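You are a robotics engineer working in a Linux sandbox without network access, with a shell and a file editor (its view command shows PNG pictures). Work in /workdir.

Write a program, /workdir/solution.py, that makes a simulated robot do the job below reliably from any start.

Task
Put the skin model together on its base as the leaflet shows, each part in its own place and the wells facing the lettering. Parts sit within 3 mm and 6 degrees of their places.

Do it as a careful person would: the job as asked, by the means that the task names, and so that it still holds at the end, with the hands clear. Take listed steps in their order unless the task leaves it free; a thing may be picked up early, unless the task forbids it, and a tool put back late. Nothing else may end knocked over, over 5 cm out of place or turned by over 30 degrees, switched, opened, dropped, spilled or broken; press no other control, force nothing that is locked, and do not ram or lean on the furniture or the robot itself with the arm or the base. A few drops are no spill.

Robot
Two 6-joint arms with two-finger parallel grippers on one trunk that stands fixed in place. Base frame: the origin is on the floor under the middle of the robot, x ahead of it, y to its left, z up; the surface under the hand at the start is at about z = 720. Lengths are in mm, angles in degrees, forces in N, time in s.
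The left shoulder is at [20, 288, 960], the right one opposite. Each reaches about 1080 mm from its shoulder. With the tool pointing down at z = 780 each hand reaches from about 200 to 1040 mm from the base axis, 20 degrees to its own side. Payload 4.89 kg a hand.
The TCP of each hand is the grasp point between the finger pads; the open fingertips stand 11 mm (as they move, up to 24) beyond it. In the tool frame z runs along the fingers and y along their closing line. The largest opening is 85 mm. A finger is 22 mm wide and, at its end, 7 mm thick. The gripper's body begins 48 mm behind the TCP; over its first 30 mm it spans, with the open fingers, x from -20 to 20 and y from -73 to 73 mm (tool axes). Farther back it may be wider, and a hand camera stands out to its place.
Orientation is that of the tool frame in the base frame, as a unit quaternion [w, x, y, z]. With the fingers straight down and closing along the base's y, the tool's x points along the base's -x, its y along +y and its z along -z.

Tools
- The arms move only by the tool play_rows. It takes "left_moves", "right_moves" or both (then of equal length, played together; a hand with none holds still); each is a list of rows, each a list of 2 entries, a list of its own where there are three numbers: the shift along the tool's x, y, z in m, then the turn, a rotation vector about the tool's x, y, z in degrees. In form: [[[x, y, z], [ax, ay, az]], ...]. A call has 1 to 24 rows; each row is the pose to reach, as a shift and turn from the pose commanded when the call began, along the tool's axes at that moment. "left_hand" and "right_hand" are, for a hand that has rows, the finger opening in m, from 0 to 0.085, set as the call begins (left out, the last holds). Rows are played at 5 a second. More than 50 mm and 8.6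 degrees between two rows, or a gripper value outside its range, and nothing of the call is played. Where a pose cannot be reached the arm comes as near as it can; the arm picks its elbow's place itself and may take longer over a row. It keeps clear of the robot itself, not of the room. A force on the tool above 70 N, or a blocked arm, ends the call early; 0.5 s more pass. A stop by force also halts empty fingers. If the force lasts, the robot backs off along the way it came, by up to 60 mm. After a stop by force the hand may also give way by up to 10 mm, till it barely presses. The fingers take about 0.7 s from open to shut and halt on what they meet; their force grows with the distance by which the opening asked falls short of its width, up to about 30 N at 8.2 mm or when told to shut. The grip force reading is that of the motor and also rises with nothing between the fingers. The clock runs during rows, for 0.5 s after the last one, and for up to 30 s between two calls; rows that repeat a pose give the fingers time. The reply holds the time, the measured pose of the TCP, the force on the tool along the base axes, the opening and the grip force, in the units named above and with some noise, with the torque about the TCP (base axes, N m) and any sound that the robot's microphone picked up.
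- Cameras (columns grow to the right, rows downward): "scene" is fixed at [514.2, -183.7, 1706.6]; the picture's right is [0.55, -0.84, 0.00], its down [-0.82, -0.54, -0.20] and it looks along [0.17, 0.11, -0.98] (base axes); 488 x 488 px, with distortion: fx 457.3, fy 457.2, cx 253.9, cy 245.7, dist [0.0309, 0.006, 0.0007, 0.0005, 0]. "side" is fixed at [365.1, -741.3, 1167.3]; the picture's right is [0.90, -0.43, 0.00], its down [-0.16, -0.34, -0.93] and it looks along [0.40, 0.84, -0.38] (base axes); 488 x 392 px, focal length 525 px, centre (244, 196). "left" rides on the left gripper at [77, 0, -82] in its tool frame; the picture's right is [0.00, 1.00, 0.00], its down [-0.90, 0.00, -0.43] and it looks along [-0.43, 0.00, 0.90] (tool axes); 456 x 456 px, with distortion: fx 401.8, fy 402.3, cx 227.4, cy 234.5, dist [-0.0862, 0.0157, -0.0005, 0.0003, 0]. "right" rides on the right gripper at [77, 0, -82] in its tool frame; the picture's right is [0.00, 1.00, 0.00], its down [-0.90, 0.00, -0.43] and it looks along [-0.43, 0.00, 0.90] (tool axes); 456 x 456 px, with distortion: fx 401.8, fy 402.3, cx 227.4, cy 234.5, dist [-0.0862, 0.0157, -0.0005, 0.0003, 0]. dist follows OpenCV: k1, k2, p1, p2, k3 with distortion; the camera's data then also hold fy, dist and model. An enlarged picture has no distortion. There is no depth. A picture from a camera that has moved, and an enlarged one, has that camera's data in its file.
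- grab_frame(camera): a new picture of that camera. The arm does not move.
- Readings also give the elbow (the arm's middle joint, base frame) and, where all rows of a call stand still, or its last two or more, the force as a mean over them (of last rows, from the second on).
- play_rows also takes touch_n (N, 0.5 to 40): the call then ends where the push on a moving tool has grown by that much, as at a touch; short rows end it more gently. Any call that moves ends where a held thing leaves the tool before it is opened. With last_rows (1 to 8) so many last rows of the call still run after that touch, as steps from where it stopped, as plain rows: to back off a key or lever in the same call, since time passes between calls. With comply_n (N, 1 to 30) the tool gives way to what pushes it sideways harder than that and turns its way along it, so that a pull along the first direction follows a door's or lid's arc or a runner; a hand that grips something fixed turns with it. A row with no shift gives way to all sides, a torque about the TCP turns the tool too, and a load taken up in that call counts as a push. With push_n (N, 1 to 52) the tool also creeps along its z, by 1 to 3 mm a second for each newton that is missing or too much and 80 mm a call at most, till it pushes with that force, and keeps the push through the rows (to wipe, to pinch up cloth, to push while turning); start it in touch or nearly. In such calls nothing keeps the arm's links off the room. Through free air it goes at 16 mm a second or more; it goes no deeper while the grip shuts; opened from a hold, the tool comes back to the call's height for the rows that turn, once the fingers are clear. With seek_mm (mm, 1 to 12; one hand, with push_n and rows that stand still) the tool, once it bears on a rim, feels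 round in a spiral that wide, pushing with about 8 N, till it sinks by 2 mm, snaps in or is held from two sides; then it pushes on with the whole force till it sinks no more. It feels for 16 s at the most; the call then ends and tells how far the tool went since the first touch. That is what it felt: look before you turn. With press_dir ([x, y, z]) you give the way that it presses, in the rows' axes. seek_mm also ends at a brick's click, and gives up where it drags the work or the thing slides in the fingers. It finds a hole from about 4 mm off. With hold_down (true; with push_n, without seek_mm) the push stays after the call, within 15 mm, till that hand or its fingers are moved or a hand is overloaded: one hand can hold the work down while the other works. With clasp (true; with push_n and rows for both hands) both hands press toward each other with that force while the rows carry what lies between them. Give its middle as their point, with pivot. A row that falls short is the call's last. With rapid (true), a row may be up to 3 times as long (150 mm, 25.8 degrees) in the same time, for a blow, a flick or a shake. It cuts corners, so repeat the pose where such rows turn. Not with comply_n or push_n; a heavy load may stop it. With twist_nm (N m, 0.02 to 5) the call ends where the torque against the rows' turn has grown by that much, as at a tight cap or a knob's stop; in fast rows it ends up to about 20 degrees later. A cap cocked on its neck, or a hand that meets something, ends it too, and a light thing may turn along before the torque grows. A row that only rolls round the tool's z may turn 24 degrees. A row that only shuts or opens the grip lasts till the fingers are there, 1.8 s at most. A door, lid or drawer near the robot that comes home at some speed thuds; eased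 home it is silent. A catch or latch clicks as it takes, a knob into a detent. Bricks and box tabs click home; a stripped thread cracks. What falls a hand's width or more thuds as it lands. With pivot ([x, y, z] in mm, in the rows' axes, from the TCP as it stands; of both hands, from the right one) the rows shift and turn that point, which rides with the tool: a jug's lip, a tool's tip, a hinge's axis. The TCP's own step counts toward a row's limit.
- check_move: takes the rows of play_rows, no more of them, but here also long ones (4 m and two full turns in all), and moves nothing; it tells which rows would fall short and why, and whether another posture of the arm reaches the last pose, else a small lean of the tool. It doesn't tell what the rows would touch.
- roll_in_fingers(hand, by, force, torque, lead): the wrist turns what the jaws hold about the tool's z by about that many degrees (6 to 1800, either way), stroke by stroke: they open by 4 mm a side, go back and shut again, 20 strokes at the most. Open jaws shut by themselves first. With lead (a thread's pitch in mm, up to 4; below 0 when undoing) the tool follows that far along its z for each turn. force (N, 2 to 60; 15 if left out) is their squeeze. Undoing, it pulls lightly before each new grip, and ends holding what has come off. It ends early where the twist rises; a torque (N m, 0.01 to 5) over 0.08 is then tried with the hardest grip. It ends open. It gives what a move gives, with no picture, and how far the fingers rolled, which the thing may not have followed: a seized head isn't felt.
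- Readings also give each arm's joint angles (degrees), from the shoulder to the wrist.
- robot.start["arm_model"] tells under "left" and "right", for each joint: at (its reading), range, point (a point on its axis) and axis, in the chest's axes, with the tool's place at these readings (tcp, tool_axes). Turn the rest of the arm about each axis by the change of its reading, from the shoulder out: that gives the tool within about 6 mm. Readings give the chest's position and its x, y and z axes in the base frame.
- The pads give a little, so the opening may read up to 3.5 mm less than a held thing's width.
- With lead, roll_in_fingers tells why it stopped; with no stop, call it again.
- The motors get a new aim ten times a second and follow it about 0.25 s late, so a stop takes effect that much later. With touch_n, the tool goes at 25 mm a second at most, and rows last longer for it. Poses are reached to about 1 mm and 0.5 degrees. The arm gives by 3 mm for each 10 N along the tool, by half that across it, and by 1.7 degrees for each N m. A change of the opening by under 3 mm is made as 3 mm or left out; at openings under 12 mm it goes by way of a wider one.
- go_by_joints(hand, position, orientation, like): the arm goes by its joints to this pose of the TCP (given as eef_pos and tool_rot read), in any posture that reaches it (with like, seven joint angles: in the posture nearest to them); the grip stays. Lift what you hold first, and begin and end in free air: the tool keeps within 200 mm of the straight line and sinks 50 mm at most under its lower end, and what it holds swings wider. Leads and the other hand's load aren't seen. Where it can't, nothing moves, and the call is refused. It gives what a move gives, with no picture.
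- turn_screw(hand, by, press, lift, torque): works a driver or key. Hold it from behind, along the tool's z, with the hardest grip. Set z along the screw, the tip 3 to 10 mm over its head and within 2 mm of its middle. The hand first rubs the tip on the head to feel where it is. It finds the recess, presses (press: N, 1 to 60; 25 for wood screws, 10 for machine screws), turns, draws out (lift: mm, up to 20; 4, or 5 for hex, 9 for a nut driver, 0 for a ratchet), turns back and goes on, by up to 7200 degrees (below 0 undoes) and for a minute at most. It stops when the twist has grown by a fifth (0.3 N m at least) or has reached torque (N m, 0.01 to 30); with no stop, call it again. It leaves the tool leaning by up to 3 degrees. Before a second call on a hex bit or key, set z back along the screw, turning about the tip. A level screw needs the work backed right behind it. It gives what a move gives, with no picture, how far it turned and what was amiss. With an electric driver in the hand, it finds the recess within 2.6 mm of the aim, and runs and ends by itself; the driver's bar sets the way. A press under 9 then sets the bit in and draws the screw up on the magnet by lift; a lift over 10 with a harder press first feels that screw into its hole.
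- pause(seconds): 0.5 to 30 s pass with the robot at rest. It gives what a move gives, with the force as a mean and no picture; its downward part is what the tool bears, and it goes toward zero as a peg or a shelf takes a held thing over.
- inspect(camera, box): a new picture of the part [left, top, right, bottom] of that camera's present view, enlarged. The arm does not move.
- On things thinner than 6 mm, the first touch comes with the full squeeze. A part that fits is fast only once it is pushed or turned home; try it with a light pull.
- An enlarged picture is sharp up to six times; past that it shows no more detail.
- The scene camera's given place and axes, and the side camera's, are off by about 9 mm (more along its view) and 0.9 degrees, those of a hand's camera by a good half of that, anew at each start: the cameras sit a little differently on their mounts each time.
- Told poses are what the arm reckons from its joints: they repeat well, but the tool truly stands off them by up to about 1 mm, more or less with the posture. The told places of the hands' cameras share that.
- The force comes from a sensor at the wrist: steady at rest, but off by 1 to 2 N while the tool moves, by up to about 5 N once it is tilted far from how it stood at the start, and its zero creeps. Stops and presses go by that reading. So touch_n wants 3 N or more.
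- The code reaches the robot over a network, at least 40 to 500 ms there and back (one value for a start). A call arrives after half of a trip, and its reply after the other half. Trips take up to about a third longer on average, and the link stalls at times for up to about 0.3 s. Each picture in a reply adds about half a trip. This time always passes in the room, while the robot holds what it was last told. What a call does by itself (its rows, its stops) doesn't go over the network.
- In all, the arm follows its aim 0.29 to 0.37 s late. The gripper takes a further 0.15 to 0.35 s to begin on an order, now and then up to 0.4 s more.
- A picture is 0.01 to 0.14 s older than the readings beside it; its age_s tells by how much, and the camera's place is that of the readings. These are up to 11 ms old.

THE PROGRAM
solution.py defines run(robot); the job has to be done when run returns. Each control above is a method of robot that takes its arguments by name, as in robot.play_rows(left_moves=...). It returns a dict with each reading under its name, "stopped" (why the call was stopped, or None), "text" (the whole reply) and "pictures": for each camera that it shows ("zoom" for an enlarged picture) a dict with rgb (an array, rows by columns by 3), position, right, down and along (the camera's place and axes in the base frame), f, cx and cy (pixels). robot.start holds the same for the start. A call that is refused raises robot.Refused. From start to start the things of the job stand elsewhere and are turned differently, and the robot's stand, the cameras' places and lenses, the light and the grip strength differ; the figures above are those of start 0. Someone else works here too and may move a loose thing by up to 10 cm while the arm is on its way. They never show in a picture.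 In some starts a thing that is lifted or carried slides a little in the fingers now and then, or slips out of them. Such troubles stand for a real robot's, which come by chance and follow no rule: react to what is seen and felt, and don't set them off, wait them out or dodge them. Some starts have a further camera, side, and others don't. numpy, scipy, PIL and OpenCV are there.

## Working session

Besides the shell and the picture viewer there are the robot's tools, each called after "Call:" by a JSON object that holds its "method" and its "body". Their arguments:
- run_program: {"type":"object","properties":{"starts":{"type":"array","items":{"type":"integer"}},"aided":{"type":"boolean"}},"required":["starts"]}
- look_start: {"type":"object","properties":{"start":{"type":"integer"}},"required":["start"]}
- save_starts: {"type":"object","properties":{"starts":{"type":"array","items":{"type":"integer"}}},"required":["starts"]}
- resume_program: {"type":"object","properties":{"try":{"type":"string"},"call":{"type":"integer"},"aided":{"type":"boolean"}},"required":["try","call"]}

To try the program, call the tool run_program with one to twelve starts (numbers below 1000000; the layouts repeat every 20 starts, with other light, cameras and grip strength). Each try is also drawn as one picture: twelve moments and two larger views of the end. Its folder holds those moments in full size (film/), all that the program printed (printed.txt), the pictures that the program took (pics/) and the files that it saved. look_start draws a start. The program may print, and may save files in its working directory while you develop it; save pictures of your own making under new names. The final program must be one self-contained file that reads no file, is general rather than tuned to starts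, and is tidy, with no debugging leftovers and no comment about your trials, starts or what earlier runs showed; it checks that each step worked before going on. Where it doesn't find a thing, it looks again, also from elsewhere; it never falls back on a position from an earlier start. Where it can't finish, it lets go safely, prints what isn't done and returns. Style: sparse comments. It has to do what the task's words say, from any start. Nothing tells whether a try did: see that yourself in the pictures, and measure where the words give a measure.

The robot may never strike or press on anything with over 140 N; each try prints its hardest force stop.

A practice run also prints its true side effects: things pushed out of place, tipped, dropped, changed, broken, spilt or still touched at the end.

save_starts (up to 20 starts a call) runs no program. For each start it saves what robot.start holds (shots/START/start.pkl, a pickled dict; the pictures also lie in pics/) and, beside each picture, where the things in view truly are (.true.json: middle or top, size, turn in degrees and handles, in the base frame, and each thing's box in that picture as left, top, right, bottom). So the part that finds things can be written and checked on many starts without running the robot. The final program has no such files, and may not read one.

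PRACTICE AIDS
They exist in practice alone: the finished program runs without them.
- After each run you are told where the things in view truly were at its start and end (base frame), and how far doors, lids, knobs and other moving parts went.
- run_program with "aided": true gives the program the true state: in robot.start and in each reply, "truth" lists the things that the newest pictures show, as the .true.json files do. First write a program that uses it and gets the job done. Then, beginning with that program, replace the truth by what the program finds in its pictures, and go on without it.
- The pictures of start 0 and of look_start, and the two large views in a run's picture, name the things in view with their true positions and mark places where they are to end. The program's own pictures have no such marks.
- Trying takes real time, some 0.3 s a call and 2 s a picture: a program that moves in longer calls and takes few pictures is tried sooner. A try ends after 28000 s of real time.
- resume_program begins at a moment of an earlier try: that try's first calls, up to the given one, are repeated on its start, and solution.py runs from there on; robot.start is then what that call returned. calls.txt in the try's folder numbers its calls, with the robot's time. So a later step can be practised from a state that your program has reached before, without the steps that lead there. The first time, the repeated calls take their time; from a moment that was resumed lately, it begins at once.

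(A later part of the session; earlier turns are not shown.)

```bash
cd /workdir && ls && wc -l src/*.py && cat mk.sh && cat src/a_geom.py src/b_shapes.py
```

```text
build.py
c0.npy
dbg.py
dev
ed.py
l.sh
lib.py
lib0.py
m.py
meas.py
meas2.py
mk.sh
mont.py
o.py
pics
runs
shots
solution.py
src
src_v1
start0
tab.py
tab2.py
v
  178 src/a_geom.py
  290 src/b_shapes.py
  309 src/c_vision.py
   94 src/d_arm.py
  266 src/e_bench.py
  325 src/f_job.py
 1462 total
cd /workdir
python3 build.py lib.py src/e_bench.py src/f_job.py
python3 build.py dbg.py src/e_bench.py src/f_job.py dev/debug.py
if [ "$1" = final ]; then cp lib.py solution.py; else cp dbg.py solution.py; fi
python3 -m pyflakes lib.py 2>/dev/null; python3 -c "import lib"
"""Put the skin model together on its base.

Every thing is known by its shape and found by fitting that shape to camera pictures.
Lengths are in mm, angles in degrees; a pose is a 4 x 4 matrix in the base frame.
"""
from collections import namedtuple
from copy import copy
from functools import partial
from itertools import permutations, product, takewhile

import cv2
import numpy as np
from scipy.spatial.transform import Rotation

X, Y, Z = np.eye(3)
NONE = np.zeros(3)
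TABLE = 720.0
BOARD_HEIGHT, BASE_HEIGHT, POST_TOP = 8.0, 22.0, 96.0
POSTS = ((12, 64), (12, -64))
WELLS = ((-22.5, 42), (-22.5, 14), (-22.5, -14), (-22.5, -42))
WELL_DEPTH = 24.0
GROOVES = (16, -16)
BOARD_AHEAD = 60.0
LEAFLET_FOOT, LEAFLET_LEAN, LEAFLET = 177.0, 25.0, (0, 30, -215, 215, 0, 300)
CLUTTER_HEIGHT, MODEL_HEIGHT = 62.0, 136.0
STEM = 4.3
OPEN = 85.0
SAG = 12.0
TRIES = 12

# Hue, its tolerance and the least saturation.
HUES = {
    "red": (2, 13, 0.45), "blue": (215, 20, 0.4), "teal": (175, 22, 0.25), "purple": (290, 34, 0.25),
    "yellow": (51, 12, 0.35), "pink": (358, 17, 0.12), "tan": (29, 9, 0.25),
}


class Setback(Exception):
    """A step did not work; the part has to be looked for and tried again."""


# Geometry

def frame(at=NONE, turn=NONE):
    at, turn = np.broadcast_arrays(np.asarray(at, float), np.asarray(turn, float))
    pose = np.zeros(at.shape[:-1] + (4, 4))
    pose[..., :3, :3] = Rotation.from_rotvec(np.radians(turn)).as_matrix()
    pose[..., :3, 3] = at
    pose[..., 3, 3] = 1
    return pose


def from_axes(at, x, y, z):
    return frame(at, turn_of(np.column_stack([x, y, z])))


def turn_of(pose):
    return Rotation.from_matrix(pose[..., :3, :3]).as_rotvec(degrees=True)


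def inv(pose):
    return np.linalg.inv(pose)


def norm(v):
    return np.linalg.norm(v, axis=-1)


def unit(v):
    return v / np.maximum(norm(v), 1e-9)[..., None]


def angle(a, b):
    return np.degrees(np.arccos(np.clip(np.sum(a * b, axis=-1), -1, 1)))


def ramp(value, low, high):
    return np.clip((value - low) / (high - low), 0, 1)


def carry(pose, points):
    return np.asarray(points) @ pose[..., :3, :3].swapaxes(-1, -2) + pose[..., :3, 3]


def raised(pose, height):
    return frame(height * Z) @ pose


DOWN = frame(turn=180 * Y)


def attitude(tool):
    """Split a tool's orientation into its lean from straight down and its yaw."""
    lean = unit(np.cross(-Z, tool[..., :3, 2])) * angle(-Z, tool[..., :3, 2])[..., None]
    level = frame(turn=-lean) @ tool
    return lean, np.degrees(np.arctan2(-level[..., 0, 1], level[..., 1, 1]))


def blend(a, b, shares):
    """Tool poses between two; the yaw never passes through the wrist's dead side."""
    (lean_a, yaw_a), (lean_b, yaw_b) = attitude(a), attitude(b)
    s = np.asarray(shares)[:, None]
    leaned = frame(a[:3, 3] + s * (b[:3, 3] - a[:3, 3]), lean_a + s * (lean_b - lean_a))
    return leaned @ frame(turn=(yaw_a + s * (yaw_b - yaw_a)) * Z) @ DOWN


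def between(a, b, step):
    """Evenly spaced tool poses from one to the other, both included."""
    (lean_a, yaw_a), (lean_b, yaw_b) = attitude(a), attitude(b)
    turn = abs(yaw_b - yaw_a) + norm(lean_b - lean_a)
    return blend(a, b, np.linspace(0, 1, int(max(norm(b[:3, 3] - a[:3, 3]) / step, turn / 8.3)) + 2))


def boxes(pose, blocks):
    """Blocks (x0, x1, y0, y1, z0, z1) at a pose, each as rows: three axes, centre, half size."""
    limits = np.reshape(blocks, (-1, 3, 2))
    out = np.empty((len(limits), 5, 3))
    out[:, :3] = pose[:3, :3].T
    out[:, 3] = carry(pose, limits.mean(axis=2))
    out[:, 4] = np.ptp(limits, axis=2) / 2
    return out


def corners(solid):
    signs = np.array(list(product((-1, 1), repeat=3)))
    return solid[:, None, 3] + (signs * solid[:, None, 4]) @ solid[:, :3]


def gaps(first, second):
    """Separation of each box of the first set from each of the second; negative where they overlap."""
    a, b = np.broadcast_arrays(first[:, None], second[None])
    crossed = np.cross(a[:, :, :3, None], b[:, :, None, :3]).reshape(*a.shape[:2], 9, 3)
    crossed = np.where(norm(crossed)[..., None] > 1e-3, unit(crossed), Z)
    axes = np.concatenate([a[:, :, :3], b[:, :, :3], crossed], axis=2)
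    gap = np.abs(axes @ (a[:, :, 3] - b[:, :, 3])[..., None])
    for box in (a, b):
        gap -= np.abs(axes @ box[:, :, :3].swapaxes(2, 3)) @ box[:, :, 4, :, None]
    return gap.max(axis=(2, 3))


def clearance(solid, obstacles):
    """The least gap between two sets of boxes, up to 40."""
    points, others = corners(solid).reshape(-1, 3), corners(obstacles)
    apart = np.maximum(others.min(axis=1) - points.max(axis=0), points.min(axis=0) - others.max(axis=1))
    return gaps(solid, obstacles[apart.max(axis=1) < 40]).min(initial=40)


def first_hit(eye, points, solid, shrink=0.0):
    """The share of the way from the eye to each point at which a box is met, or infinity."""
    start = np.einsum("bij,bj->bi", solid[:, :3], eye - solid[:, 3])
    way = np.einsum("bij,nj->nbi", solid[:, :3], points - eye) + 1e-9
    half = solid[:, 4] - shrink
    one, two = (-half - start) / way, (half - start) / way
    enter, leave = np.minimum(one, two).max(axis=2), np.maximum(one, two).min(axis=2)
    return np.where((enter < leave) & (enter > 0), enter, np.inf).min(axis=1, initial=np.inf)


def finger_length(width):
    return np.sqrt(57 ** 2 - ((width - 12) / 2) ** 2) - 32.7


def finger_blocks(width):
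    tip, face = finger_length(width), width / 2
    finger = ((11, 0, 7.5, 0, 38), (7.5, 7.5, 13.5, 6, 38), (15, 0, 31, 38, 58), (20, -8, 12, 42, 58))
    return [(-half, half, side * (face + inner), side * (face + outer), tip - far, tip - near)
            for half, inner, outer, near, far in finger for side in (1, -1)]


def palm_blocks(width):
    tip, links, knuckles = finger_length(width), min(width / 2 + 44, 74), min(width / 6 + 65, 74)
    return [(-20, 20, -links, links, tip - 75, tip - 58), (-20, 20, -knuckles, knuckles, -100, tip - 75),
            (-58, 42, -42, 42, -170, -82), (62, 108, -16, 16, -125, -78)]


def hand_blocks(width):
    return finger_blocks(width) + palm_blocks(width)


# Shapes

Grip = namedtuple("Grip", "pose span opening cost")


class Shape:
    """What a thing looks like, the room it takes and the ways to hold it.

    A mark is a row: point, tangent, two normals that both have to face the eye, the radius by
    which a round outline stands off the point, and a weight. Edges are marks; so is paint,
    where a negative weight means that the colour must be absent.
    """

    def __init__(self, kind, size, spacing):
        self.kind, self.size, self.spacing = kind, np.array(size, float), spacing
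        self.middle = self.size[2] / 2 * Z
        self.radius = norm(self.size) / 2
        self.blocks = [(-size[0] / 2, size[0] / 2, -size[1] / 2, size[1] / 2, 0, size[2])]
        self.edges = np.empty((0, 14))
        self.paint = {}
        self.anchors = []
        self.grips = []
        self.axis = None
        self.least = {"layer": 0.68, "vessel": 0.62}.get(kind, 0.54)
        self.drop = {"vessel": 6.5, "peg": 4.0}.get(kind, 0.0)

    @staticmethod
    def marks(points, tangent, face=NONE, other=NONE, bulge=0.0, weight=1.0):
        rows = np.empty((len(points), 14))
        rows[:, 0:3], rows[:, 3:6], rows[:, 6:9], rows[:, 9:12] = points, tangent, face, other
        rows[:, 12], rows[:, 13] = bulge, weight
        return rows

    def along(self, a, b, **looks):
        a, b = np.array(a, float), np.array(b, float)
        count = max(2, round(norm(b - a) / self.spacing))
        return self.marks(a + np.outer((np.arange(count) + 0.5) / count, b - a), unit(b - a), **looks)

    def line(self, a, b, **looks):
        self.edges = np.vstack([self.edges, self.along(a, b, **looks)])

    def tube(self, a, b, radius, **looks):
        for side in (1, -1):
            self.line(a, b, bulge=side * radius, **looks)

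    def ring(self, centre, radius, face, rim=False, weight=1.0):
        turns = np.linspace(0, 2 * np.pi, 16, endpoint=False)
        out = np.outer(np.cos(turns), X) + np.outer(np.sin(turns), np.cross(face, X))
        for sides in ((face, NONE), (-face, out))[:1 + rim]:
            rows = self.marks(np.array(centre) + radius * out, np.cross(face, out), *sides, weight=weight)
            self.edges = np.vstack([self.edges, rows])

    def outline(self, rounding=0.0, side_weight=1.0):
        half = self.size / 2 - rounding
        for a, b in permutations((X, Y, Z, -X, -Y, -Z), 2):
            if a @ b == 0:
                centre, way = self.middle + (a + b) * half, np.cross(a, b) * half
                self.line(centre - way, centre + way, face=a, other=-b if rounding else NONE,
                          bulge=rounding, weight=1 if a[2] else side_weight)

    def notch(self, centre, half):
        self.edges = self.edges[np.any(np.abs(self.edges[:, :3] - centre) > half, axis=1)]

    def stripe(self, colour, a, b, **looks):
        self.paint[colour] = np.vstack([self.paint.get(colour, self.edges[:0]), self.along(a, b, **looks)])

    def tube_paint(self, colour, a, b, radius):
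        for side in (1, -1):
            self.stripe(colour, a, b, bulge=side * radius * 0.5)
            self.stripe(colour, a, b, bulge=side * (radius + 3), weight=-0.5)

    def grip(self, tip, closing, pointing, span, play, cost):
        for y in (closing, -closing):
            pose = from_axes(tip - finger_length(span) * pointing, np.cross(y, pointing), y, pointing)
            if clearance(boxes(pose, palm_blocks(span)), boxes(np.eye(4), self.blocks)) > 4:
                self.grips.append(Grip(pose, span, span + play, cost))

    def bar_grips(self, faces, depths, plays, shifts, leans):
        """Grips across a long thing, from above these faces."""
        for face, depth, play, shift, lean in product(faces, depths, plays, shifts, np.radians(leans)):
            sin, cos, closing = np.sin(lean), np.cos(lean), np.cross(Y, face)
            tip = self.middle + shift * Y + (abs(self.size @ face) / 2 - depth + 11 * abs(sin)) * face
            cost = 2.5 * (depth < depths[0]) + 0.3 * (play < plays[0]) + (shift / 20) ** 2
            self.grip(tip, closing, sin * Y - cos * face, abs(self.size @ closing), play, cost)

    def equals(self, pose):
        """All poses in which the thing looks and fits the same."""
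        if self.axis is None:
            return pose[None]
        level = np.cross(pose[2, :3], self.axis)
        spin = np.degrees(np.arctan2(level @ np.cross(self.axis, X), level @ X))
        if norm(level) < 0.1:
            spin = -np.degrees(np.arctan2(pose[1, 0], pose[0, 0]))
        spins = frame(turn=np.outer(spin + np.arange(0, 360, 15), self.axis))
        if self.kind == "vessel":
            spins = np.concatenate([spins, spins @ frame(turn=180 * Z)])
        return pose @ frame(self.middle) @ spins @ frame(-self.middle)

    def rests(self):
        """The ways it can lie on a level surface, the most handy first, with its middle above the origin."""
        turns = (NONE, 90 * X, -90 * X, 180 * Y, 90 * Y, -90 * Y)[:{"layer": 6, "peg": 2}.get(self.kind, 1)]
        turned = [frame(turn=turn) @ frame(-self.middle) for turn in turns]
        return [raised(pose, abs(pose[2, :3] @ self.size) / 2) for pose in turned]


def board_shape():
    shape = Shape("fixture", (310, 500, BOARD_HEIGHT), 12)
    shape.outline(rounding=1.5)
    shape.blocks += [(-116, -94, y - 11, y + 11, 8, 17) for y in (-225, -175, 175, 225)]
    shape.blocks += [(x - 4, x + 4, y - 12, y + 12, 8, 22) for x in (-45, 15) for y in (-200, 200)]
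    for y in (-240, -115, 115, 240):
        shape.stripe("dark", (-145, y, 8), (30, y, 8))
    return shape


def base_shape():
    shape = Shape("fixture", (110, 190, BASE_HEIGHT), 4)
    shape.outline(rounding=3.8, side_weight=0.3)
    for x, y in POSTS:
        shape.tube((x, y, BASE_HEIGHT + 4), (x, y, POST_TOP - 3), 4)
        shape.ring((x, y, POST_TOP), 2.1, Z, weight=0.5)
        shape.blocks.append((x - 4, x + 4, y - 4, y + 4, BASE_HEIGHT, POST_TOP))
    for x in (-32, 45):
        shape.stripe("pale", (x, -88, BASE_HEIGHT), (x, 88, BASE_HEIGHT))
    for a, b in (((-70, -95), (-70, 95)), ((-55, 110), (55, 110)), ((-55, -110), (55, -110))):
        shape.stripe("dark", (*a, 0), (*b, 0))
    return shape


def layer_shape(height, colour):
    shape = Shape("layer", (56, 152, height), 4)
    shape.outline(side_weight=0.3)
    for face, level in ((Z, height), (-Z, 0)):
        for x, y in POSTS:
            shape.ring((x, y, level - 0.7 * face[2]), 4.5, face)
        for x in (-8, 22):
            shape.stripe(colour, (x, -72, level), (x, 72, level), face=face)
    for face in (X, -X):
        shape.stripe(colour, shape.middle + 28 * face - 72 * Y, shape.middle + 28 * face + 72 * Y,
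                     face=face, weight=0.3)
    deep = min(height - 3, 20)
    shape.bar_grips([Z], (deep, 8), (12, 7), (0, 14, -14, 28, -28), (0, 15, -15, 30, -30))
    shape.bar_grips([Z, -Z, X, -X], [deep], [12], (0, 28, -28), (0, 45, -45))
    shape.anchors = [("hole", 4.5, [(x, y, z) for x, y in POSTS for z in (height, 0)]),
                     (colour, height / 2, [(0, y, height / 2) for y in range(-56, 57, 28)])]
    return shape


def fat_shape():
    shape = layer_shape(26, "yellow")
    for y in GROOVES:
        shape.notch((0, y, 26), (30, 7, 1))
        for side in (-6.3, 6.3):
            shape.line((-28, y + side, 26), (28, y + side, 26), face=Z)
    return shape


def dermis_shape():
    shape = layer_shape(36, "pink")
    for y in GROOVES:
        shape.notch((0, y, 0), (30, 7, 1))
        for side in (-6.3, 6.3):
            shape.line((-28, y + side, 0), (28, y + side, 0), face=-Z)
    for x, y in WELLS:
        shape.ring((x, y, 35.2), 7.5, Z, weight=1.3)
        shape.notch((-30, y, 36), (2.5, 7, 1))
        for side in (-4.9, 4.9):
            shape.line((-28, y + side, 14), (-28, y + side, 34), face=-X, weight=0.4)
    return shape


def epidermis_shape():
    shape = layer_shape(13, "tan")
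    for x, y in WELLS:
        shape.ring((x, y, 12.4), 3.5, Z)
        shape.ring((x, y, 0.6), 3.5, -Z)
    return shape


def vessel_shape(colour):
    shape = Shape("vessel", (12, 84, 12), 3)
    shape.axis = Y
    shape.tube((0, -41, 6), (0, 41, 6), 6)
    shape.tube_paint(colour, (0, -40, 6), (0, 40, 6), 6)
    for end in (1, -1):
        shape.ring((0, 41.6 * end, 6), 5.8, end * Y, rim=True, weight=1.5)
        shape.stripe(colour, (0, 50 * end, 6), (0, 59 * end, 6), weight=-2)
    shape.anchors = [(colour, 6, [(0, y, 6) for y in range(-32, 33, 16)])]
    shape.bar_grips([Z], [10], [8], (0, 20, -20, 42, -42), range(-30, 31, 10))
    return shape


def peg_shape(height, colour, stem_colour, profile, collar):
    shape = Shape("peg", (14, 14, height), 1.5)
    shape.axis = Z
    shape.blocks = [(-7, 7, -7, 7, 0, 21.5), (-2.2, 2.2, -2.2, 2.2, 21.5, height)]
    for z in np.arange(profile[0][0], profile[0][-1], 3):
        shape.tube(z * Z, (z + 3) * Z, np.interp(z + 1.5, *profile))
    shape.tube(24 * Z, (height - 2) * Z, STEM / 2)
    shape.ring(1.2 * Z, profile[1][0], -Z, rim=True)
    shape.ring(21.4 * Z, collar, Z, rim=True, weight=0.6)
    shape.ring((height - 1.3) * Z, 1.9, Z, rim=True, weight=0.3)
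    shape.tube_paint(colour, 3 * Z, 20 * Z, 7)
    shape.stripe(stem_colour, 25 * Z, (height - 2) * Z)
    shape.anchors = [(colour, 7, [(0, 0, z) for z in (8, 12, 16, 20)])]
    if stem_colour == colour:
        shape.stripe(colour, (height + 4) * Z, (height + 13) * Z, weight=-3)
        shape.stripe(colour, -7 * Z, -10 * Z, weight=-3)
    else:
        shape.anchors.append(("hole", 2.5, [(0, 0, z) for z in range(26, height, 8)]))
    for lean in (0, 15, 40, 50, 70, 90):
        sin, cos = np.sin(np.radians(lean)), np.cos(np.radians(lean))
        beyond = 11 * cos if lean < 35 else 5.5
        start = max(25.5 if lean < 35 else 24, height - 32)
        corner = beyond * Y + (start + min((beyond + 7) * sin / max(cos, 0.01), 22 * sin)) * Z
        shape.grip(corner - 11 * (cos * Y + sin * Z), X, sin * Y - cos * Z, STEM, 11, lean / 200)
    shape.grip(5 * Y + 11 * Z, X, Y, 14, 10, 1)
    for depth, shift in product((4.5, 1.5), (0, 6, -6)):
        shape.grip(depth * Y + shift * X + shape.middle, Z, Y, height, 10, 8 - 1.5 * depth + abs(shift) / 6)
    return shape


class Thing:
    """A shape at a pose. A part also has a seat on a host, and heights at which it engages."""

    def __init__(self, name, shape, host=None, seat=None, stages=()):
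        self.name, self.shape = name, shape
        self.host, self.seat, self.stages = host, seat, stages
        self.pose = None
        self.done = self.lost = False
        self.tries = 0
        self.mistaken = []
        self.blocked = []

    @property
    def middle(self):
        return carry(self.pose, self.shape.middle)

    @property
    def solid(self):
        return boxes(self.pose, self.shape.blocks)

    @property
    def goal(self):
        return self.host.pose @ self.seat

    def surroundings(self, margin):
        return corners(self.solid + np.outer((0, 0, 0, 0, margin), X + Y + Z))

    def nearest(self, pose):
        """Of all poses that equal this one, that which takes the least turn to reach."""
        if self.shape.axis is None:
            return pose
        now, wanted = self.pose[:3, :3] @ self.shape.axis, pose[:3, :3] @ self.shape.axis
        if self.shape.kind == "vessel" and now @ wanted < 0:
            wanted = -wanted
        turn = unit(np.cross(now, wanted)) * angle(now, wanted)
        return frame(carry(pose, self.shape.middle), turn) @ frame(-self.middle) @ self.pose

    def off(self, pose):
        """The shift and the angle between where it is and that pose."""
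        return self.middle - carry(pose, self.shape.middle), norm(turn_of(self.pose @ inv(self.nearest(pose))))

    def tick_off(self):
        """Count it as done if it is in its seat."""
        if self.host.done or not self.host.host:
            shift, turn = self.off(self.goal)
            if norm(shift) < 2.2 and turn < 4.5:
                self.pose, self.done = self.goal, True
        return self.done


def leaflet_parts(base):
    """The parts in the leaflet's order; the wells read HAIR SWEAT NERVE HAIR."""
    post = POST_TOP - BASE_HEIGHT
    fat = Thing("fat layer", fat_shape(), base, frame(BASE_HEIGHT * Z), (post,))
    dermis = Thing("dermis", dermis_shape(), base, frame((BASE_HEIGHT + 26) * Z), (post - 26,))
    epidermis = Thing("epidermis", epidermis_shape(), base, frame((BASE_HEIGHT + 62) * Z),
                      (68 - WELL_DEPTH, post - 62))
    vessels = [Thing(name, vessel_shape(colour), fat, frame((0, y, 19.8), 90 * Z), (6,))
               for name, colour, y in zip(("artery", "vein"), ("red", "blue"), GROOVES)]
    hair = peg_shape(68, "pale", "dark", ((3, 6, 12, 18, 21), (6.8, 7, 5.8, 6.8, 7)), 7)
    gland = peg_shape(46, "teal", "teal", ((2, 17), (6.55, 6.55)), 5)
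    nerve = peg_shape(40, "purple", "purple", ((2, 20), (6.6, 6.6)), 6.8)
    pegs = [Thing(name, shape, dermis, frame((*WELLS[well], 36 - WELL_DEPTH)), (WELL_DEPTH,))
            for name, shape, well in (("sweat gland", gland, 1), ("nerve ending", nerve, 2),
                                      ("left hair", hair, 0), ("right hair", hair, 3))]
    return [fat, *vessels, dermis, *pegs, epidermis]
```

```bash
cd /workdir && cat src/c_vision.py src/d_arm.py
```

```text
# Vision

class View:
    """A picture without distortion, and the pose of the camera that took it."""

    def __init__(self, picture):
        self.told = from_axes(picture["position"], picture["right"], picture["down"], picture["along"])
        self.pose = self.told
        self.f = picture["f"]
        self.centre = np.array([picture["cx"], picture["cy"]]) - 0.5
        rgb = np.ascontiguousarray(picture["rgb"], dtype=np.uint8)
        if picture.get("dist") is not None:
            lens = np.array([[self.f, 0, self.centre[0]], [0, self.f, self.centre[1]], [0, 0, 1]])
            rgb = cv2.undistort(rgb, lens, np.array(picture["dist"], float))
        self.rgb = rgb.astype(np.float32)
        self.size = np.array(rgb.shape[1::-1])
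        self.clear = np.pad(np.ones(self.size[::-1] - 8, np.uint8), 4)
        self.cache = {}

    @property
    def eye(self):
        return self.pose[:3, 3]

    def pixels(self, local):
        return local[..., :2] / np.maximum(local[..., 2:], 5) * self.f + self.centre

    def project(self, points):
        return self.pixels(carry(inv(self.pose), points))

    def scale(self, points):
        return self.f / np.maximum(carry(inv(self.pose), points)[..., 2], 30)

    def shows(self, points, margin=0.0):
        beyond = np.abs(self.project(points) - self.size / 2) - self.size / 2
        return beyond.max(axis=-1) < margin * self.scale(points)

    def drop(self, pixels, height):
        """Where the rays through these pixels come down to a height."""
        rays = np.column_stack([(pixels - self.centre) / self.f, np.ones(len(pixels))]) @ self.pose[:3, :3].T
        return self.eye + rays * ((height - self.eye[2]) / np.minimum(rays[:, 2], -0.01))[:, None]

    def blind(self, solid):
        for box in corners(solid):
            local = carry(inv(self.pose), box)
            if local[:, 2].min() > 15:
                cv2.fillConvexPoly(self.clear, cv2.convexHull(np.int32(self.pixels(local))), 0)

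    def at(self, image, pixels):
        index = np.clip(np.rint(pixels), 0, self.size - 1).astype(int)
        return image[index[..., 1], index[..., 0]]

    def slopes(self, blur):
        smooth = cv2.GaussianBlur(self.rgb, (0, 0), blur) * (blur / 8)
        return cv2.Sobel(smooth, -1, 1, 0), cv2.Sobel(smooth, -1, 0, 1)

    def directions(self, blur):
        """Edge directions as doubled angles, of length near one on any clear edge."""
        level = max(0, round(2 * np.log2(blur)))
        if level not in self.cache:
            gx, gy = self.slopes(2 ** (level / 2))
            xx, yy, xy = (gx * gx).sum(2), (gy * gy).sum(2), (gx * gy).sum(2)
            strength = np.sqrt(xx + yy)
            self.cache[level] = np.dstack([xx - yy, 2 * xy]) / (strength * (strength + 7) + 1e-3)[..., None]
        return self.cache[level]

    def tint(self, colour):
        """How much each pixel looks like a colour, from 0 to 1."""
        if colour not in self.cache:
            hue, full, light = cv2.split(cv2.cvtColor(cv2.GaussianBlur(self.rgb, (0, 0), 0.8), cv2.COLOR_RGB2HSV))
            if colour == "pale":
                like = ramp(light, 95, 150) * ramp(full, 0.42, 0.3)
            elif colour == "dark":
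                like = ramp(light, 165, 90)
            elif colour == "hole":
                like = -np.log(light + 40)
            else:
                middle, slack, least = HUES[colour]
                away = np.abs((hue - middle + 180) % 360 - 180)
                like = ramp(away, 1.4 * slack, 0.7 * slack) * ramp(full, least - 0.07, least + 0.07)
            self.cache[colour] = like.astype(np.float32)
        return self.cache[colour]

    def spots(self, colour, radius):
        """Pixels where a blob of that colour stands out from all sides but one line, best first."""
        inner = cv2.GaussianBlur(self.tint(colour), (0, 0), max(0.7, 0.5 * radius))
        pairs = []
        for turn in np.radians((0, 45, 90, 135)):
            step = np.rint(1.9 * radius * np.array([np.sin(turn), np.cos(turn)])).astype(int)
            pairs.append(inner - np.maximum(np.roll(inner, step, (0, 1)), np.roll(inner, -step, (0, 1))))
        lift = np.mean(pairs, axis=0) * self.clear
        side = 2 * int(max(radius, 3)) + 1
        rows, columns = np.nonzero((lift > 0.1) & (lift == cv2.dilate(lift, np.ones((side, side)))))
        return np.column_stack([columns, rows])[np.argsort(-lift[rows, columns])]

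    def trace(self, marks, poses):
        """Marks of a thing at each pose: place before the camera, pixel, normal and weight."""
        moves = (inv(self.pose) @ poses).astype(np.float32)
        marks, turn = marks.astype(np.float32), moves[:, :3, :3].swapaxes(1, 2)
        local = marks[:, 0:3] @ turn + moves[:, None, :3, 3]
        ray = unit(local)
        across = np.cross(ray, marks[:, 3:6] @ turn)
        length = norm(across)
        local += marks[:, 12:13] * across / (length[..., None] + 1e-6)
        weight = marks[:, 13] * np.where(marks[:, 13] < 0, length > 0.6, length)
        for face in (marks[:, 6:9], marks[:, 9:12]):
            weight *= np.einsum("kni,kni->kn", face @ turn, ray) <= -0.04 * norm(face)
        pixels = self.pixels(local)
        return local, pixels, unit(across[..., :2]), weight * self.at(self.clear, pixels)

    def exposed(self, marks, pose, cover):
        """The marks that none of the covering boxes hides."""
        points = carry(self.pose, self.trace(marks, pose[None])[0][0])
        return marks[first_hit(self.eye, points, cover, shrink=0.8) > 1]

    def nearest_edges(self, pixels, normals, reach):
        """The distance in pixels along each normal to the best edge within reach; NaN if none."""
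        if "slopes" not in self.cache:
            gx, gy = self.slopes(1.2)
            self.cache["slopes"] = gx, gy, max(2.0, 3 * np.median(norm(gx)))
        gx, gy, grain = self.cache["slopes"]
        shares = np.linspace(-1.1, 1.1, 23)
        probe = (pixels[:, None] + (reach[:, None] * shares)[..., None] * normals[:, None]).astype(np.float32)
        dx, dy = (cv2.remap(g, probe, None, cv2.INTER_CUBIC) for g in (gx, gy))
        nx, ny = normals[:, None, :1], normals[:, None, 1:]
        steep, askew = norm(dx * nx + dy * ny), norm(dy * nx - dx * ny)
        before, here, after = steep[:, :-2], steep[:, 1:-1], steep[:, 2:]
        peak = (here > before) & (here >= after) & (here > grain) & (here > 1.3 * askew[:, 1:-1])
        best = np.arange(len(pixels)), np.argmax(peak * here * np.exp(-shares[1:-1] ** 2), axis=1)
        fine = (before - after)[best] / np.minimum(2 * (before - 2 * here + after)[best], -1e-6)
        return np.where(peak[best], (shares[1:-1][best[1]] + 0.1 * fine) * reach, np.nan)


Slack = namedtuple("Slack", "owners spread axes", defaults=[None])
Slack.__doc__ = "Things or views that may move together by about this much along and round these axes."


def match(shape, poses, views, blur, cover=None, count=200):
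    """How well edges and colours agree with each pose, tolerant by about blur mm."""
    if len(poses) > 3000:
        return np.concatenate([match(shape, half, views, blur, cover, count) for half in np.array_split(poses, 2)])
    totals = np.zeros((4, len(poses)))
    middles = carry(poses, shape.middle)
    for view, (colour, marks) in product(views, (("edge", shape.edges), *shape.paint.items())):
        shown = view.shows(middles, shape.radius / 2)
        if not shown.any():
            continue
        marks = marks[::1 + len(marks) // (count if colour == "edge" else count // 3)]
        marks = marks if cover is None else view.exposed(marks, poses[0], cover)
        _, pixels, normal, weight = view.trace(marks, poses[shown])
        if colour == "edge":
            field = view.at(view.directions(blur * view.scale(middles[shown][0])), pixels)
            nx, ny = normal[..., 0], normal[..., 1]
            agreement = field[..., 0] * (nx * nx - ny * ny) + field[..., 1] * 2 * nx * ny
            totals[:2, shown] += (weight * agreement).sum(1), weight.sum(1)
        else:
            totals[2:, shown] += (weight * view.at(view.tint(colour), pixels)).sum(1), weight.clip(0).sum(1)
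    edges, paint = totals[0] / (totals[1] + 4), totals[2] / (totals[3] + 1)
    return edges + (0.25 if shape.kind == "layer" else 0.6) * paint


def misfit(thing, view, reach, cover):
    """Per visible edge mark: its place, the way in which it is measured, the miss in mm, its weight."""
    marks = view.exposed(thing.shape.edges, thing.pose, cover)
    traced = [values[0] for values in view.trace(marks, thing.pose[None])]
    local, pixels, normal, weight = (values[traced[3] > 0] for values in traced)
    if not len(local):
        return local, local, weight, weight
    scale = view.f / local[:, 2]
    miss = view.nearest_edges(pixels, normal, np.maximum(reach * scale, 1.3)) / scale
    way = np.column_stack([normal, -np.sum(normal * local[:, :2], axis=1) / local[:, 2]])
    return carry(view.pose, local), way @ view.pose[:3, :3].T, miss, weight


def fit(things, views, slacks, reaches, cover_of):
    """Move what has slack till the things' edges lie on those in the pictures."""
    prior = 1 / np.concatenate([slack.spread for slack in slacks]) ** 2
    moved = np.zeros(len(prior))
    for reach in reaches:
        rows = []
        for thing, view in product(things, views):
            points, way, miss, weight = misfit(thing, view, reach, cover_of(thing))
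            row = []
            for slack in slacks:
                axes = view.pose if slack.axes is None else slack.axes
                sign = (thing in slack.owners) - (view in slack.owners)
                lever = np.radians(np.cross(points - axes[:3, 3], way))
                row += [sign * way @ axes[:3, :3], sign * lever @ axes[:3, :3]]
            rows.append(np.column_stack([*row, miss, weight])[np.isfinite(miss)])
        rows = np.vstack(rows)
        slope, miss, weight = rows[:, :-2], rows[:, -2], rows[:, -1]
        step = np.zeros(len(prior))
        for softness in (1, 0.5, 0.3, 0.25):
            trust = 4 * weight / (1 + ((miss - slope @ step) / (softness * reach)) ** 2) ** 1.5
            step = np.linalg.solve(slope.T * trust @ slope + np.diag(prior), slope.T @ (trust * miss) - prior * moved)
        moved += step
        for slack, change in zip(slacks, step.reshape(-1, 2, 3)):
            for owner in slack.owners:
                axes = owner.pose if slack.axes is None else slack.axes
                owner.pose = axes @ frame(*change) @ inv(axes) @ owner.pose


def likeness(thing, views, cover):
    """From 0 to 1: how much of the thing's edges and paint the pictures show where they should be."""
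    found, expected, painted, area = 0, 3, 0, 0.5
    for view in views:
        _, _, miss, weight = misfit(thing, view, 0.9, cover)
        found, expected = found + weight[np.isfinite(miss)].sum(), expected + weight.sum()
        for colour, marks in thing.shape.paint.items():
            _, pixels, _, weight = view.trace(view.exposed(marks, thing.pose, cover), thing.pose[None])
            painted += np.sum(weight * view.at(view.tint(colour), pixels))
            area += weight.clip(0).sum()
    share = 0.12 if thing.shape.kind == "layer" else 0.35
    return (1 - share) * found / expected + share * painted / area


def settle(thing, views, spread, cover_of, axes=None):
    """Search round a thing's pose, coarse to fine, and fit it there. Returns its likeness."""
    axes = frame(thing.middle) if axes is None else axes
    views = [view for view in views if view.shows(thing.middle, thing.shape.radius)]
    if not views:
        return 0.0
    spread, cover = np.array(spread, float), cover_of(thing)
    dice = np.random.default_rng(0)
    guess, elite = thing.pose, np.zeros((1, 6))
    for share in (1, 0.5, 0.25, 0.12):
        trials = elite[dice.integers(len(elite), size=350)] + dice.normal(size=(350, 6)) * spread * share
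        trials = np.vstack([elite, trials])
        poses = axes @ frame(trials[:, :3], trials[:, 3:]) @ inv(axes) @ guess
        blur = np.clip(0.4 * share * spread[:3].max(), 0.6, thing.shape.size.min() / 4)
        scores = match(thing.shape, poses, views, blur, cover) - 0.004 * np.sum((trials / spread) ** 2, axis=1)
        elite = trials[np.argsort(-scores)[:8]]
    results = []
    for start in (guess, poses[np.argmax(scores)]):
        thing.pose = start
        fit([thing], views, [Slack([thing], spread, axes)], (2.5, 1.5, 1, 0.8), cover_of)
        results.append((likeness(thing, views, cover), thing.pose))
    score, thing.pose = results[int(results[1][0] > results[0][0] + 0.015)]
    return score


def guesses(shape, view, floor):
    """Resting poses that put one of the shape's anchors on a spot of that colour."""
    scale = view.scale(view.drop(view.size[None] / 2, TABLE)[0])
    for colour, radius, points in shape.anchors:
        spots = view.spots(colour, radius * scale)[:14 if colour in ("hole", "pale") else 7]
        for rest, point in product(shape.rests(), points):
            upright = rest[2, 2] > 0.9
            step = {"peg": 360, "layer": 5}.get(shape.kind, 10) if upright else 12
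            turned = frame(turn=np.outer(range(0, 360, step), Z)) @ rest @ frame(point)
            height = turned[0, 2, 3]
            turned[:, :3, 3] = 0
            if height > 1:
                for at in view.drop(spots, floor(view.drop(spots, TABLE + height)) + height):
                    yield frame(at) @ turned @ frame(-np.array(point))


def candidates(shape, views, floor, doubt, count):
    """The most promising poses of a shape that the pictures show whole, no two alike."""
    poses = np.concatenate([np.empty((0, 4, 4))] + [g for view in views for g in guesses(shape, view, floor)])
    for tip in corners(boxes(np.eye(4), shape.blocks)).reshape(-1, 3):
        poses = poses[np.any([view.shows(carry(poses, tip)) for view in views], axis=0)]
    dice = np.random.default_rng(0)
    for copies, blur, marks, keep in ((1, 0.3, 50, 160), (16, 0.15, 120, 40), (16, 0.08, 200, count)):
        if not len(poses):
            break
        blur *= 7 if shape.kind == "peg" else 14
        jolts = dice.normal(size=(copies, len(poses), 3)) * np.linspace(0, 2 * blur, copies)[:, None, None]
        jolts, poses = jolts.reshape(-1, 3), np.tile(poses, (copies, 1, 1))
        middles = carry(poses, shape.middle)
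        poses = frame(middles + jolts * (X + Y), jolts * Z * 50 / shape.radius) @ frame(-middles) @ poses
        poses = poses[np.argsort(doubt(poses) - match(shape, poses, views, blur, count=marks))]
        cells = np.column_stack([poses[:, :2, 3] / max(15, shape.radius / 2), poses[:, :3, 1], poses[:, 2, :3]])
        poses = poses[np.sort(np.unique(np.rint(cells).astype(int), axis=0, return_index=True)[1])[:keep]]
    return poses


class Camera:
    """A fixed camera or that of a hand, with the correction found for its mount."""

    def __init__(self, robot, name, arm=None):
        self.robot, self.name, self.arm = robot, name, arm
        self.lens = View(robot.start["pictures"][name])
        self.mount = inv(arm.tool) @ self.lens.told if arm else self.lens.told
        self.fix = np.eye(4)

    def aimed(self, tool):
        self.lens.pose = tool @ self.mount @ self.fix
        return self.lens

    def vantage(self, target, yaw, tilt, distance):
        """The tool's pose from which the target is in the middle of the picture."""
        tool = frame(turn=yaw * Z) @ frame(turn=-tilt * Y) @ DOWN
        return frame(target - carry(self.aimed(tool).pose, distance * Z)) @ tool

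    def look(self, points=None):
        """A picture of the smallest square that holds these points."""
        lens = self.aimed(self.arm.tool if self.arm else np.eye(4))
        low, high = np.zeros(2), lens.size
        if points is not None:
            pixels = np.clip(lens.project(np.reshape(points, (-1, 3))), low, high)
            low, high = pixels.min(axis=0), pixels.max(axis=0)
        side = int(np.clip((high - low).max(), lens.size.min() / 6, lens.size.min()))
        left, top = np.clip((low + high - side) / 2, 0, lens.size - side).astype(int).tolist()
        view = View(self.robot.inspect(camera=self.name, box=[left, top, left + side, top + side])["pictures"]["zoom"])
        if self.arm:
            view.told = self.arm.offset @ view.told
            self.arm.tool = view.told @ inv(self.mount)
        view.pose = view.told @ self.fix
        return view
# The arms

class Arm:
    """One arm: its readings, its reach and its moves."""

    def __init__(self, robot, side):
        self.robot, self.side = robot, side
        start = robot.start
        self.model = {key: np.array(value) for key, value in start["arm_model"][side].items()}
        self.chest = from_axes(start["chest position"], *start["chest axes"])
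        self.shoulder = carry(self.chest, self.model["point"][0])
        self.outward = np.sign(self.shoulder[1])
        self.rest = frame((390, 480 * self.outward, TABLE + 190)) @ DOWN
        self.offset = np.eye(4)
        self.load = None
        self.in_hand = self.grip = None
        self.read(start)
        self.aim = self.tool
        self.camera = Camera(robot, side, self)

    def read(self, reply):
        w, x, y, z = reply[f"{self.side}_tool_rot"]
        turn = Rotation.from_quat([x, y, z, w]).as_rotvec(degrees=True)
        self.tool = self.offset @ frame(reply[f"{self.side}_eef_pos"], turn)
        self.width = reply[f"{self.side}_width"]
        self.force = np.array(reply[f"{self.side}_wrist_force"])
        if self.load:
            self.load.pose = self.tool @ self.in_hand

    def correct(self, shift):
        self.offset, self.tool, self.aim = (frame(shift) @ pose for pose in (self.offset, self.tool, self.aim))

    def reaches(self, tool):
        """Whether the joints can bring the tool to this pose, well inside their ranges."""
        model = self.model
        turns = np.zeros(len(model["at"]))
        home = from_axes(model["tcp"], *model["tool_axes"])
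        for goal in blend(self.chest @ home, tool, [0.25, 0.5, 0.75] + [1] * 5):
            chain = [self.chest]
            for link in frame(model["point"], model["axis"] * turns[:, None]) @ frame(-model["point"]):
                chain.append(chain[-1] @ link)
            here, chain = chain[-1] @ home, np.array(chain[:-1])
            axes = np.einsum("kij,kj->ki", chain[:, :3, :3], model["axis"])
            points = np.einsum("kij,kj->ki", chain[:, :3, :3], model["point"]) + chain[:, :3, 3]
            slope = np.hstack([np.radians(np.cross(axes, here[:3, 3] - points)), 4 * axes])
            error = np.concatenate([goal[:3, 3] - here[:3, 3], 4 * turn_of(goal @ inv(here))])
            step = np.linalg.solve(slope @ slope.T + 0.01 * np.eye(len(turns)), slope @ error)
            turns += step / max(1, np.abs(step).max() / 45)
            turns = np.clip(turns, model["range"][:, 0] + 14 - model["at"], model["range"][:, 1] - 8 - model["at"])
        return norm(error) < 1

    def solid(self, tool):
        """The room that the hand takes, with its load and some way for that to sag."""
        loads = [raised(tool @ self.in_hand, -sag) for sag in (0, SAG) if self.load]
        return np.concatenate([boxes(tool, hand_blocks(self.width))] + [boxes(at, self.load.shape.blocks) for at in loads])

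    def play(self, poses, width=None, touch=None):
        """Play poses as the rows of one call. Returns whether the last one was reached."""
        steps = inv(self.aim) @ np.array(poses)
        call = {f"{self.side}_moves": np.stack([steps[:, :3, 3] / 1000, turn_of(steps)], axis=1).tolist()}
        if width is not None:
            call[f"{self.side}_hand"] = float(min(width, OPEN)) / 1000
        if touch:
            call["touch_n"] = touch
        reply = self.robot.play_rows(**call)
        self.read(reply)
        there = not reply["stopped"] and norm(self.tool[:3, 3] - poses[-1][:3, 3]) < 4
        self.aim = blend(poses[-1], self.tool, [0.35])[0] if there else self.tool
        if self.load and self.width < self.grip.span - min(5, 0.85 * self.grip.span):
            lost, self.load = self.load, None
            raise Setback(f"the {lost.name} slipped out of the fingers")
        return there

    def move(self, *stops, step=45, width=None, touch=None):
        """Go through these poses in straight lines, and come to rest at the last."""
        rows = [self.aim]
        for stop in stops:
            if not np.allclose(stop, rows[-1]):
                rows.extend(between(rows[-1], stop, step)[1:])
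        rows = rows[1:] + rows[-1:]
        return all(self.play(rows[i:i + 20], width, touch) for i in range(0, len(rows), 20))

    def fingers(self, width):
        """Set the opening and wait till the fingers are there or stand still."""
        self.play([self.aim] * 2, width)
        for _ in range(3):
            before = self.width
            if abs(before - width) < 2:
                break
            self.play([self.aim])
            if abs(self.width - before) < 0.5:
                break
```

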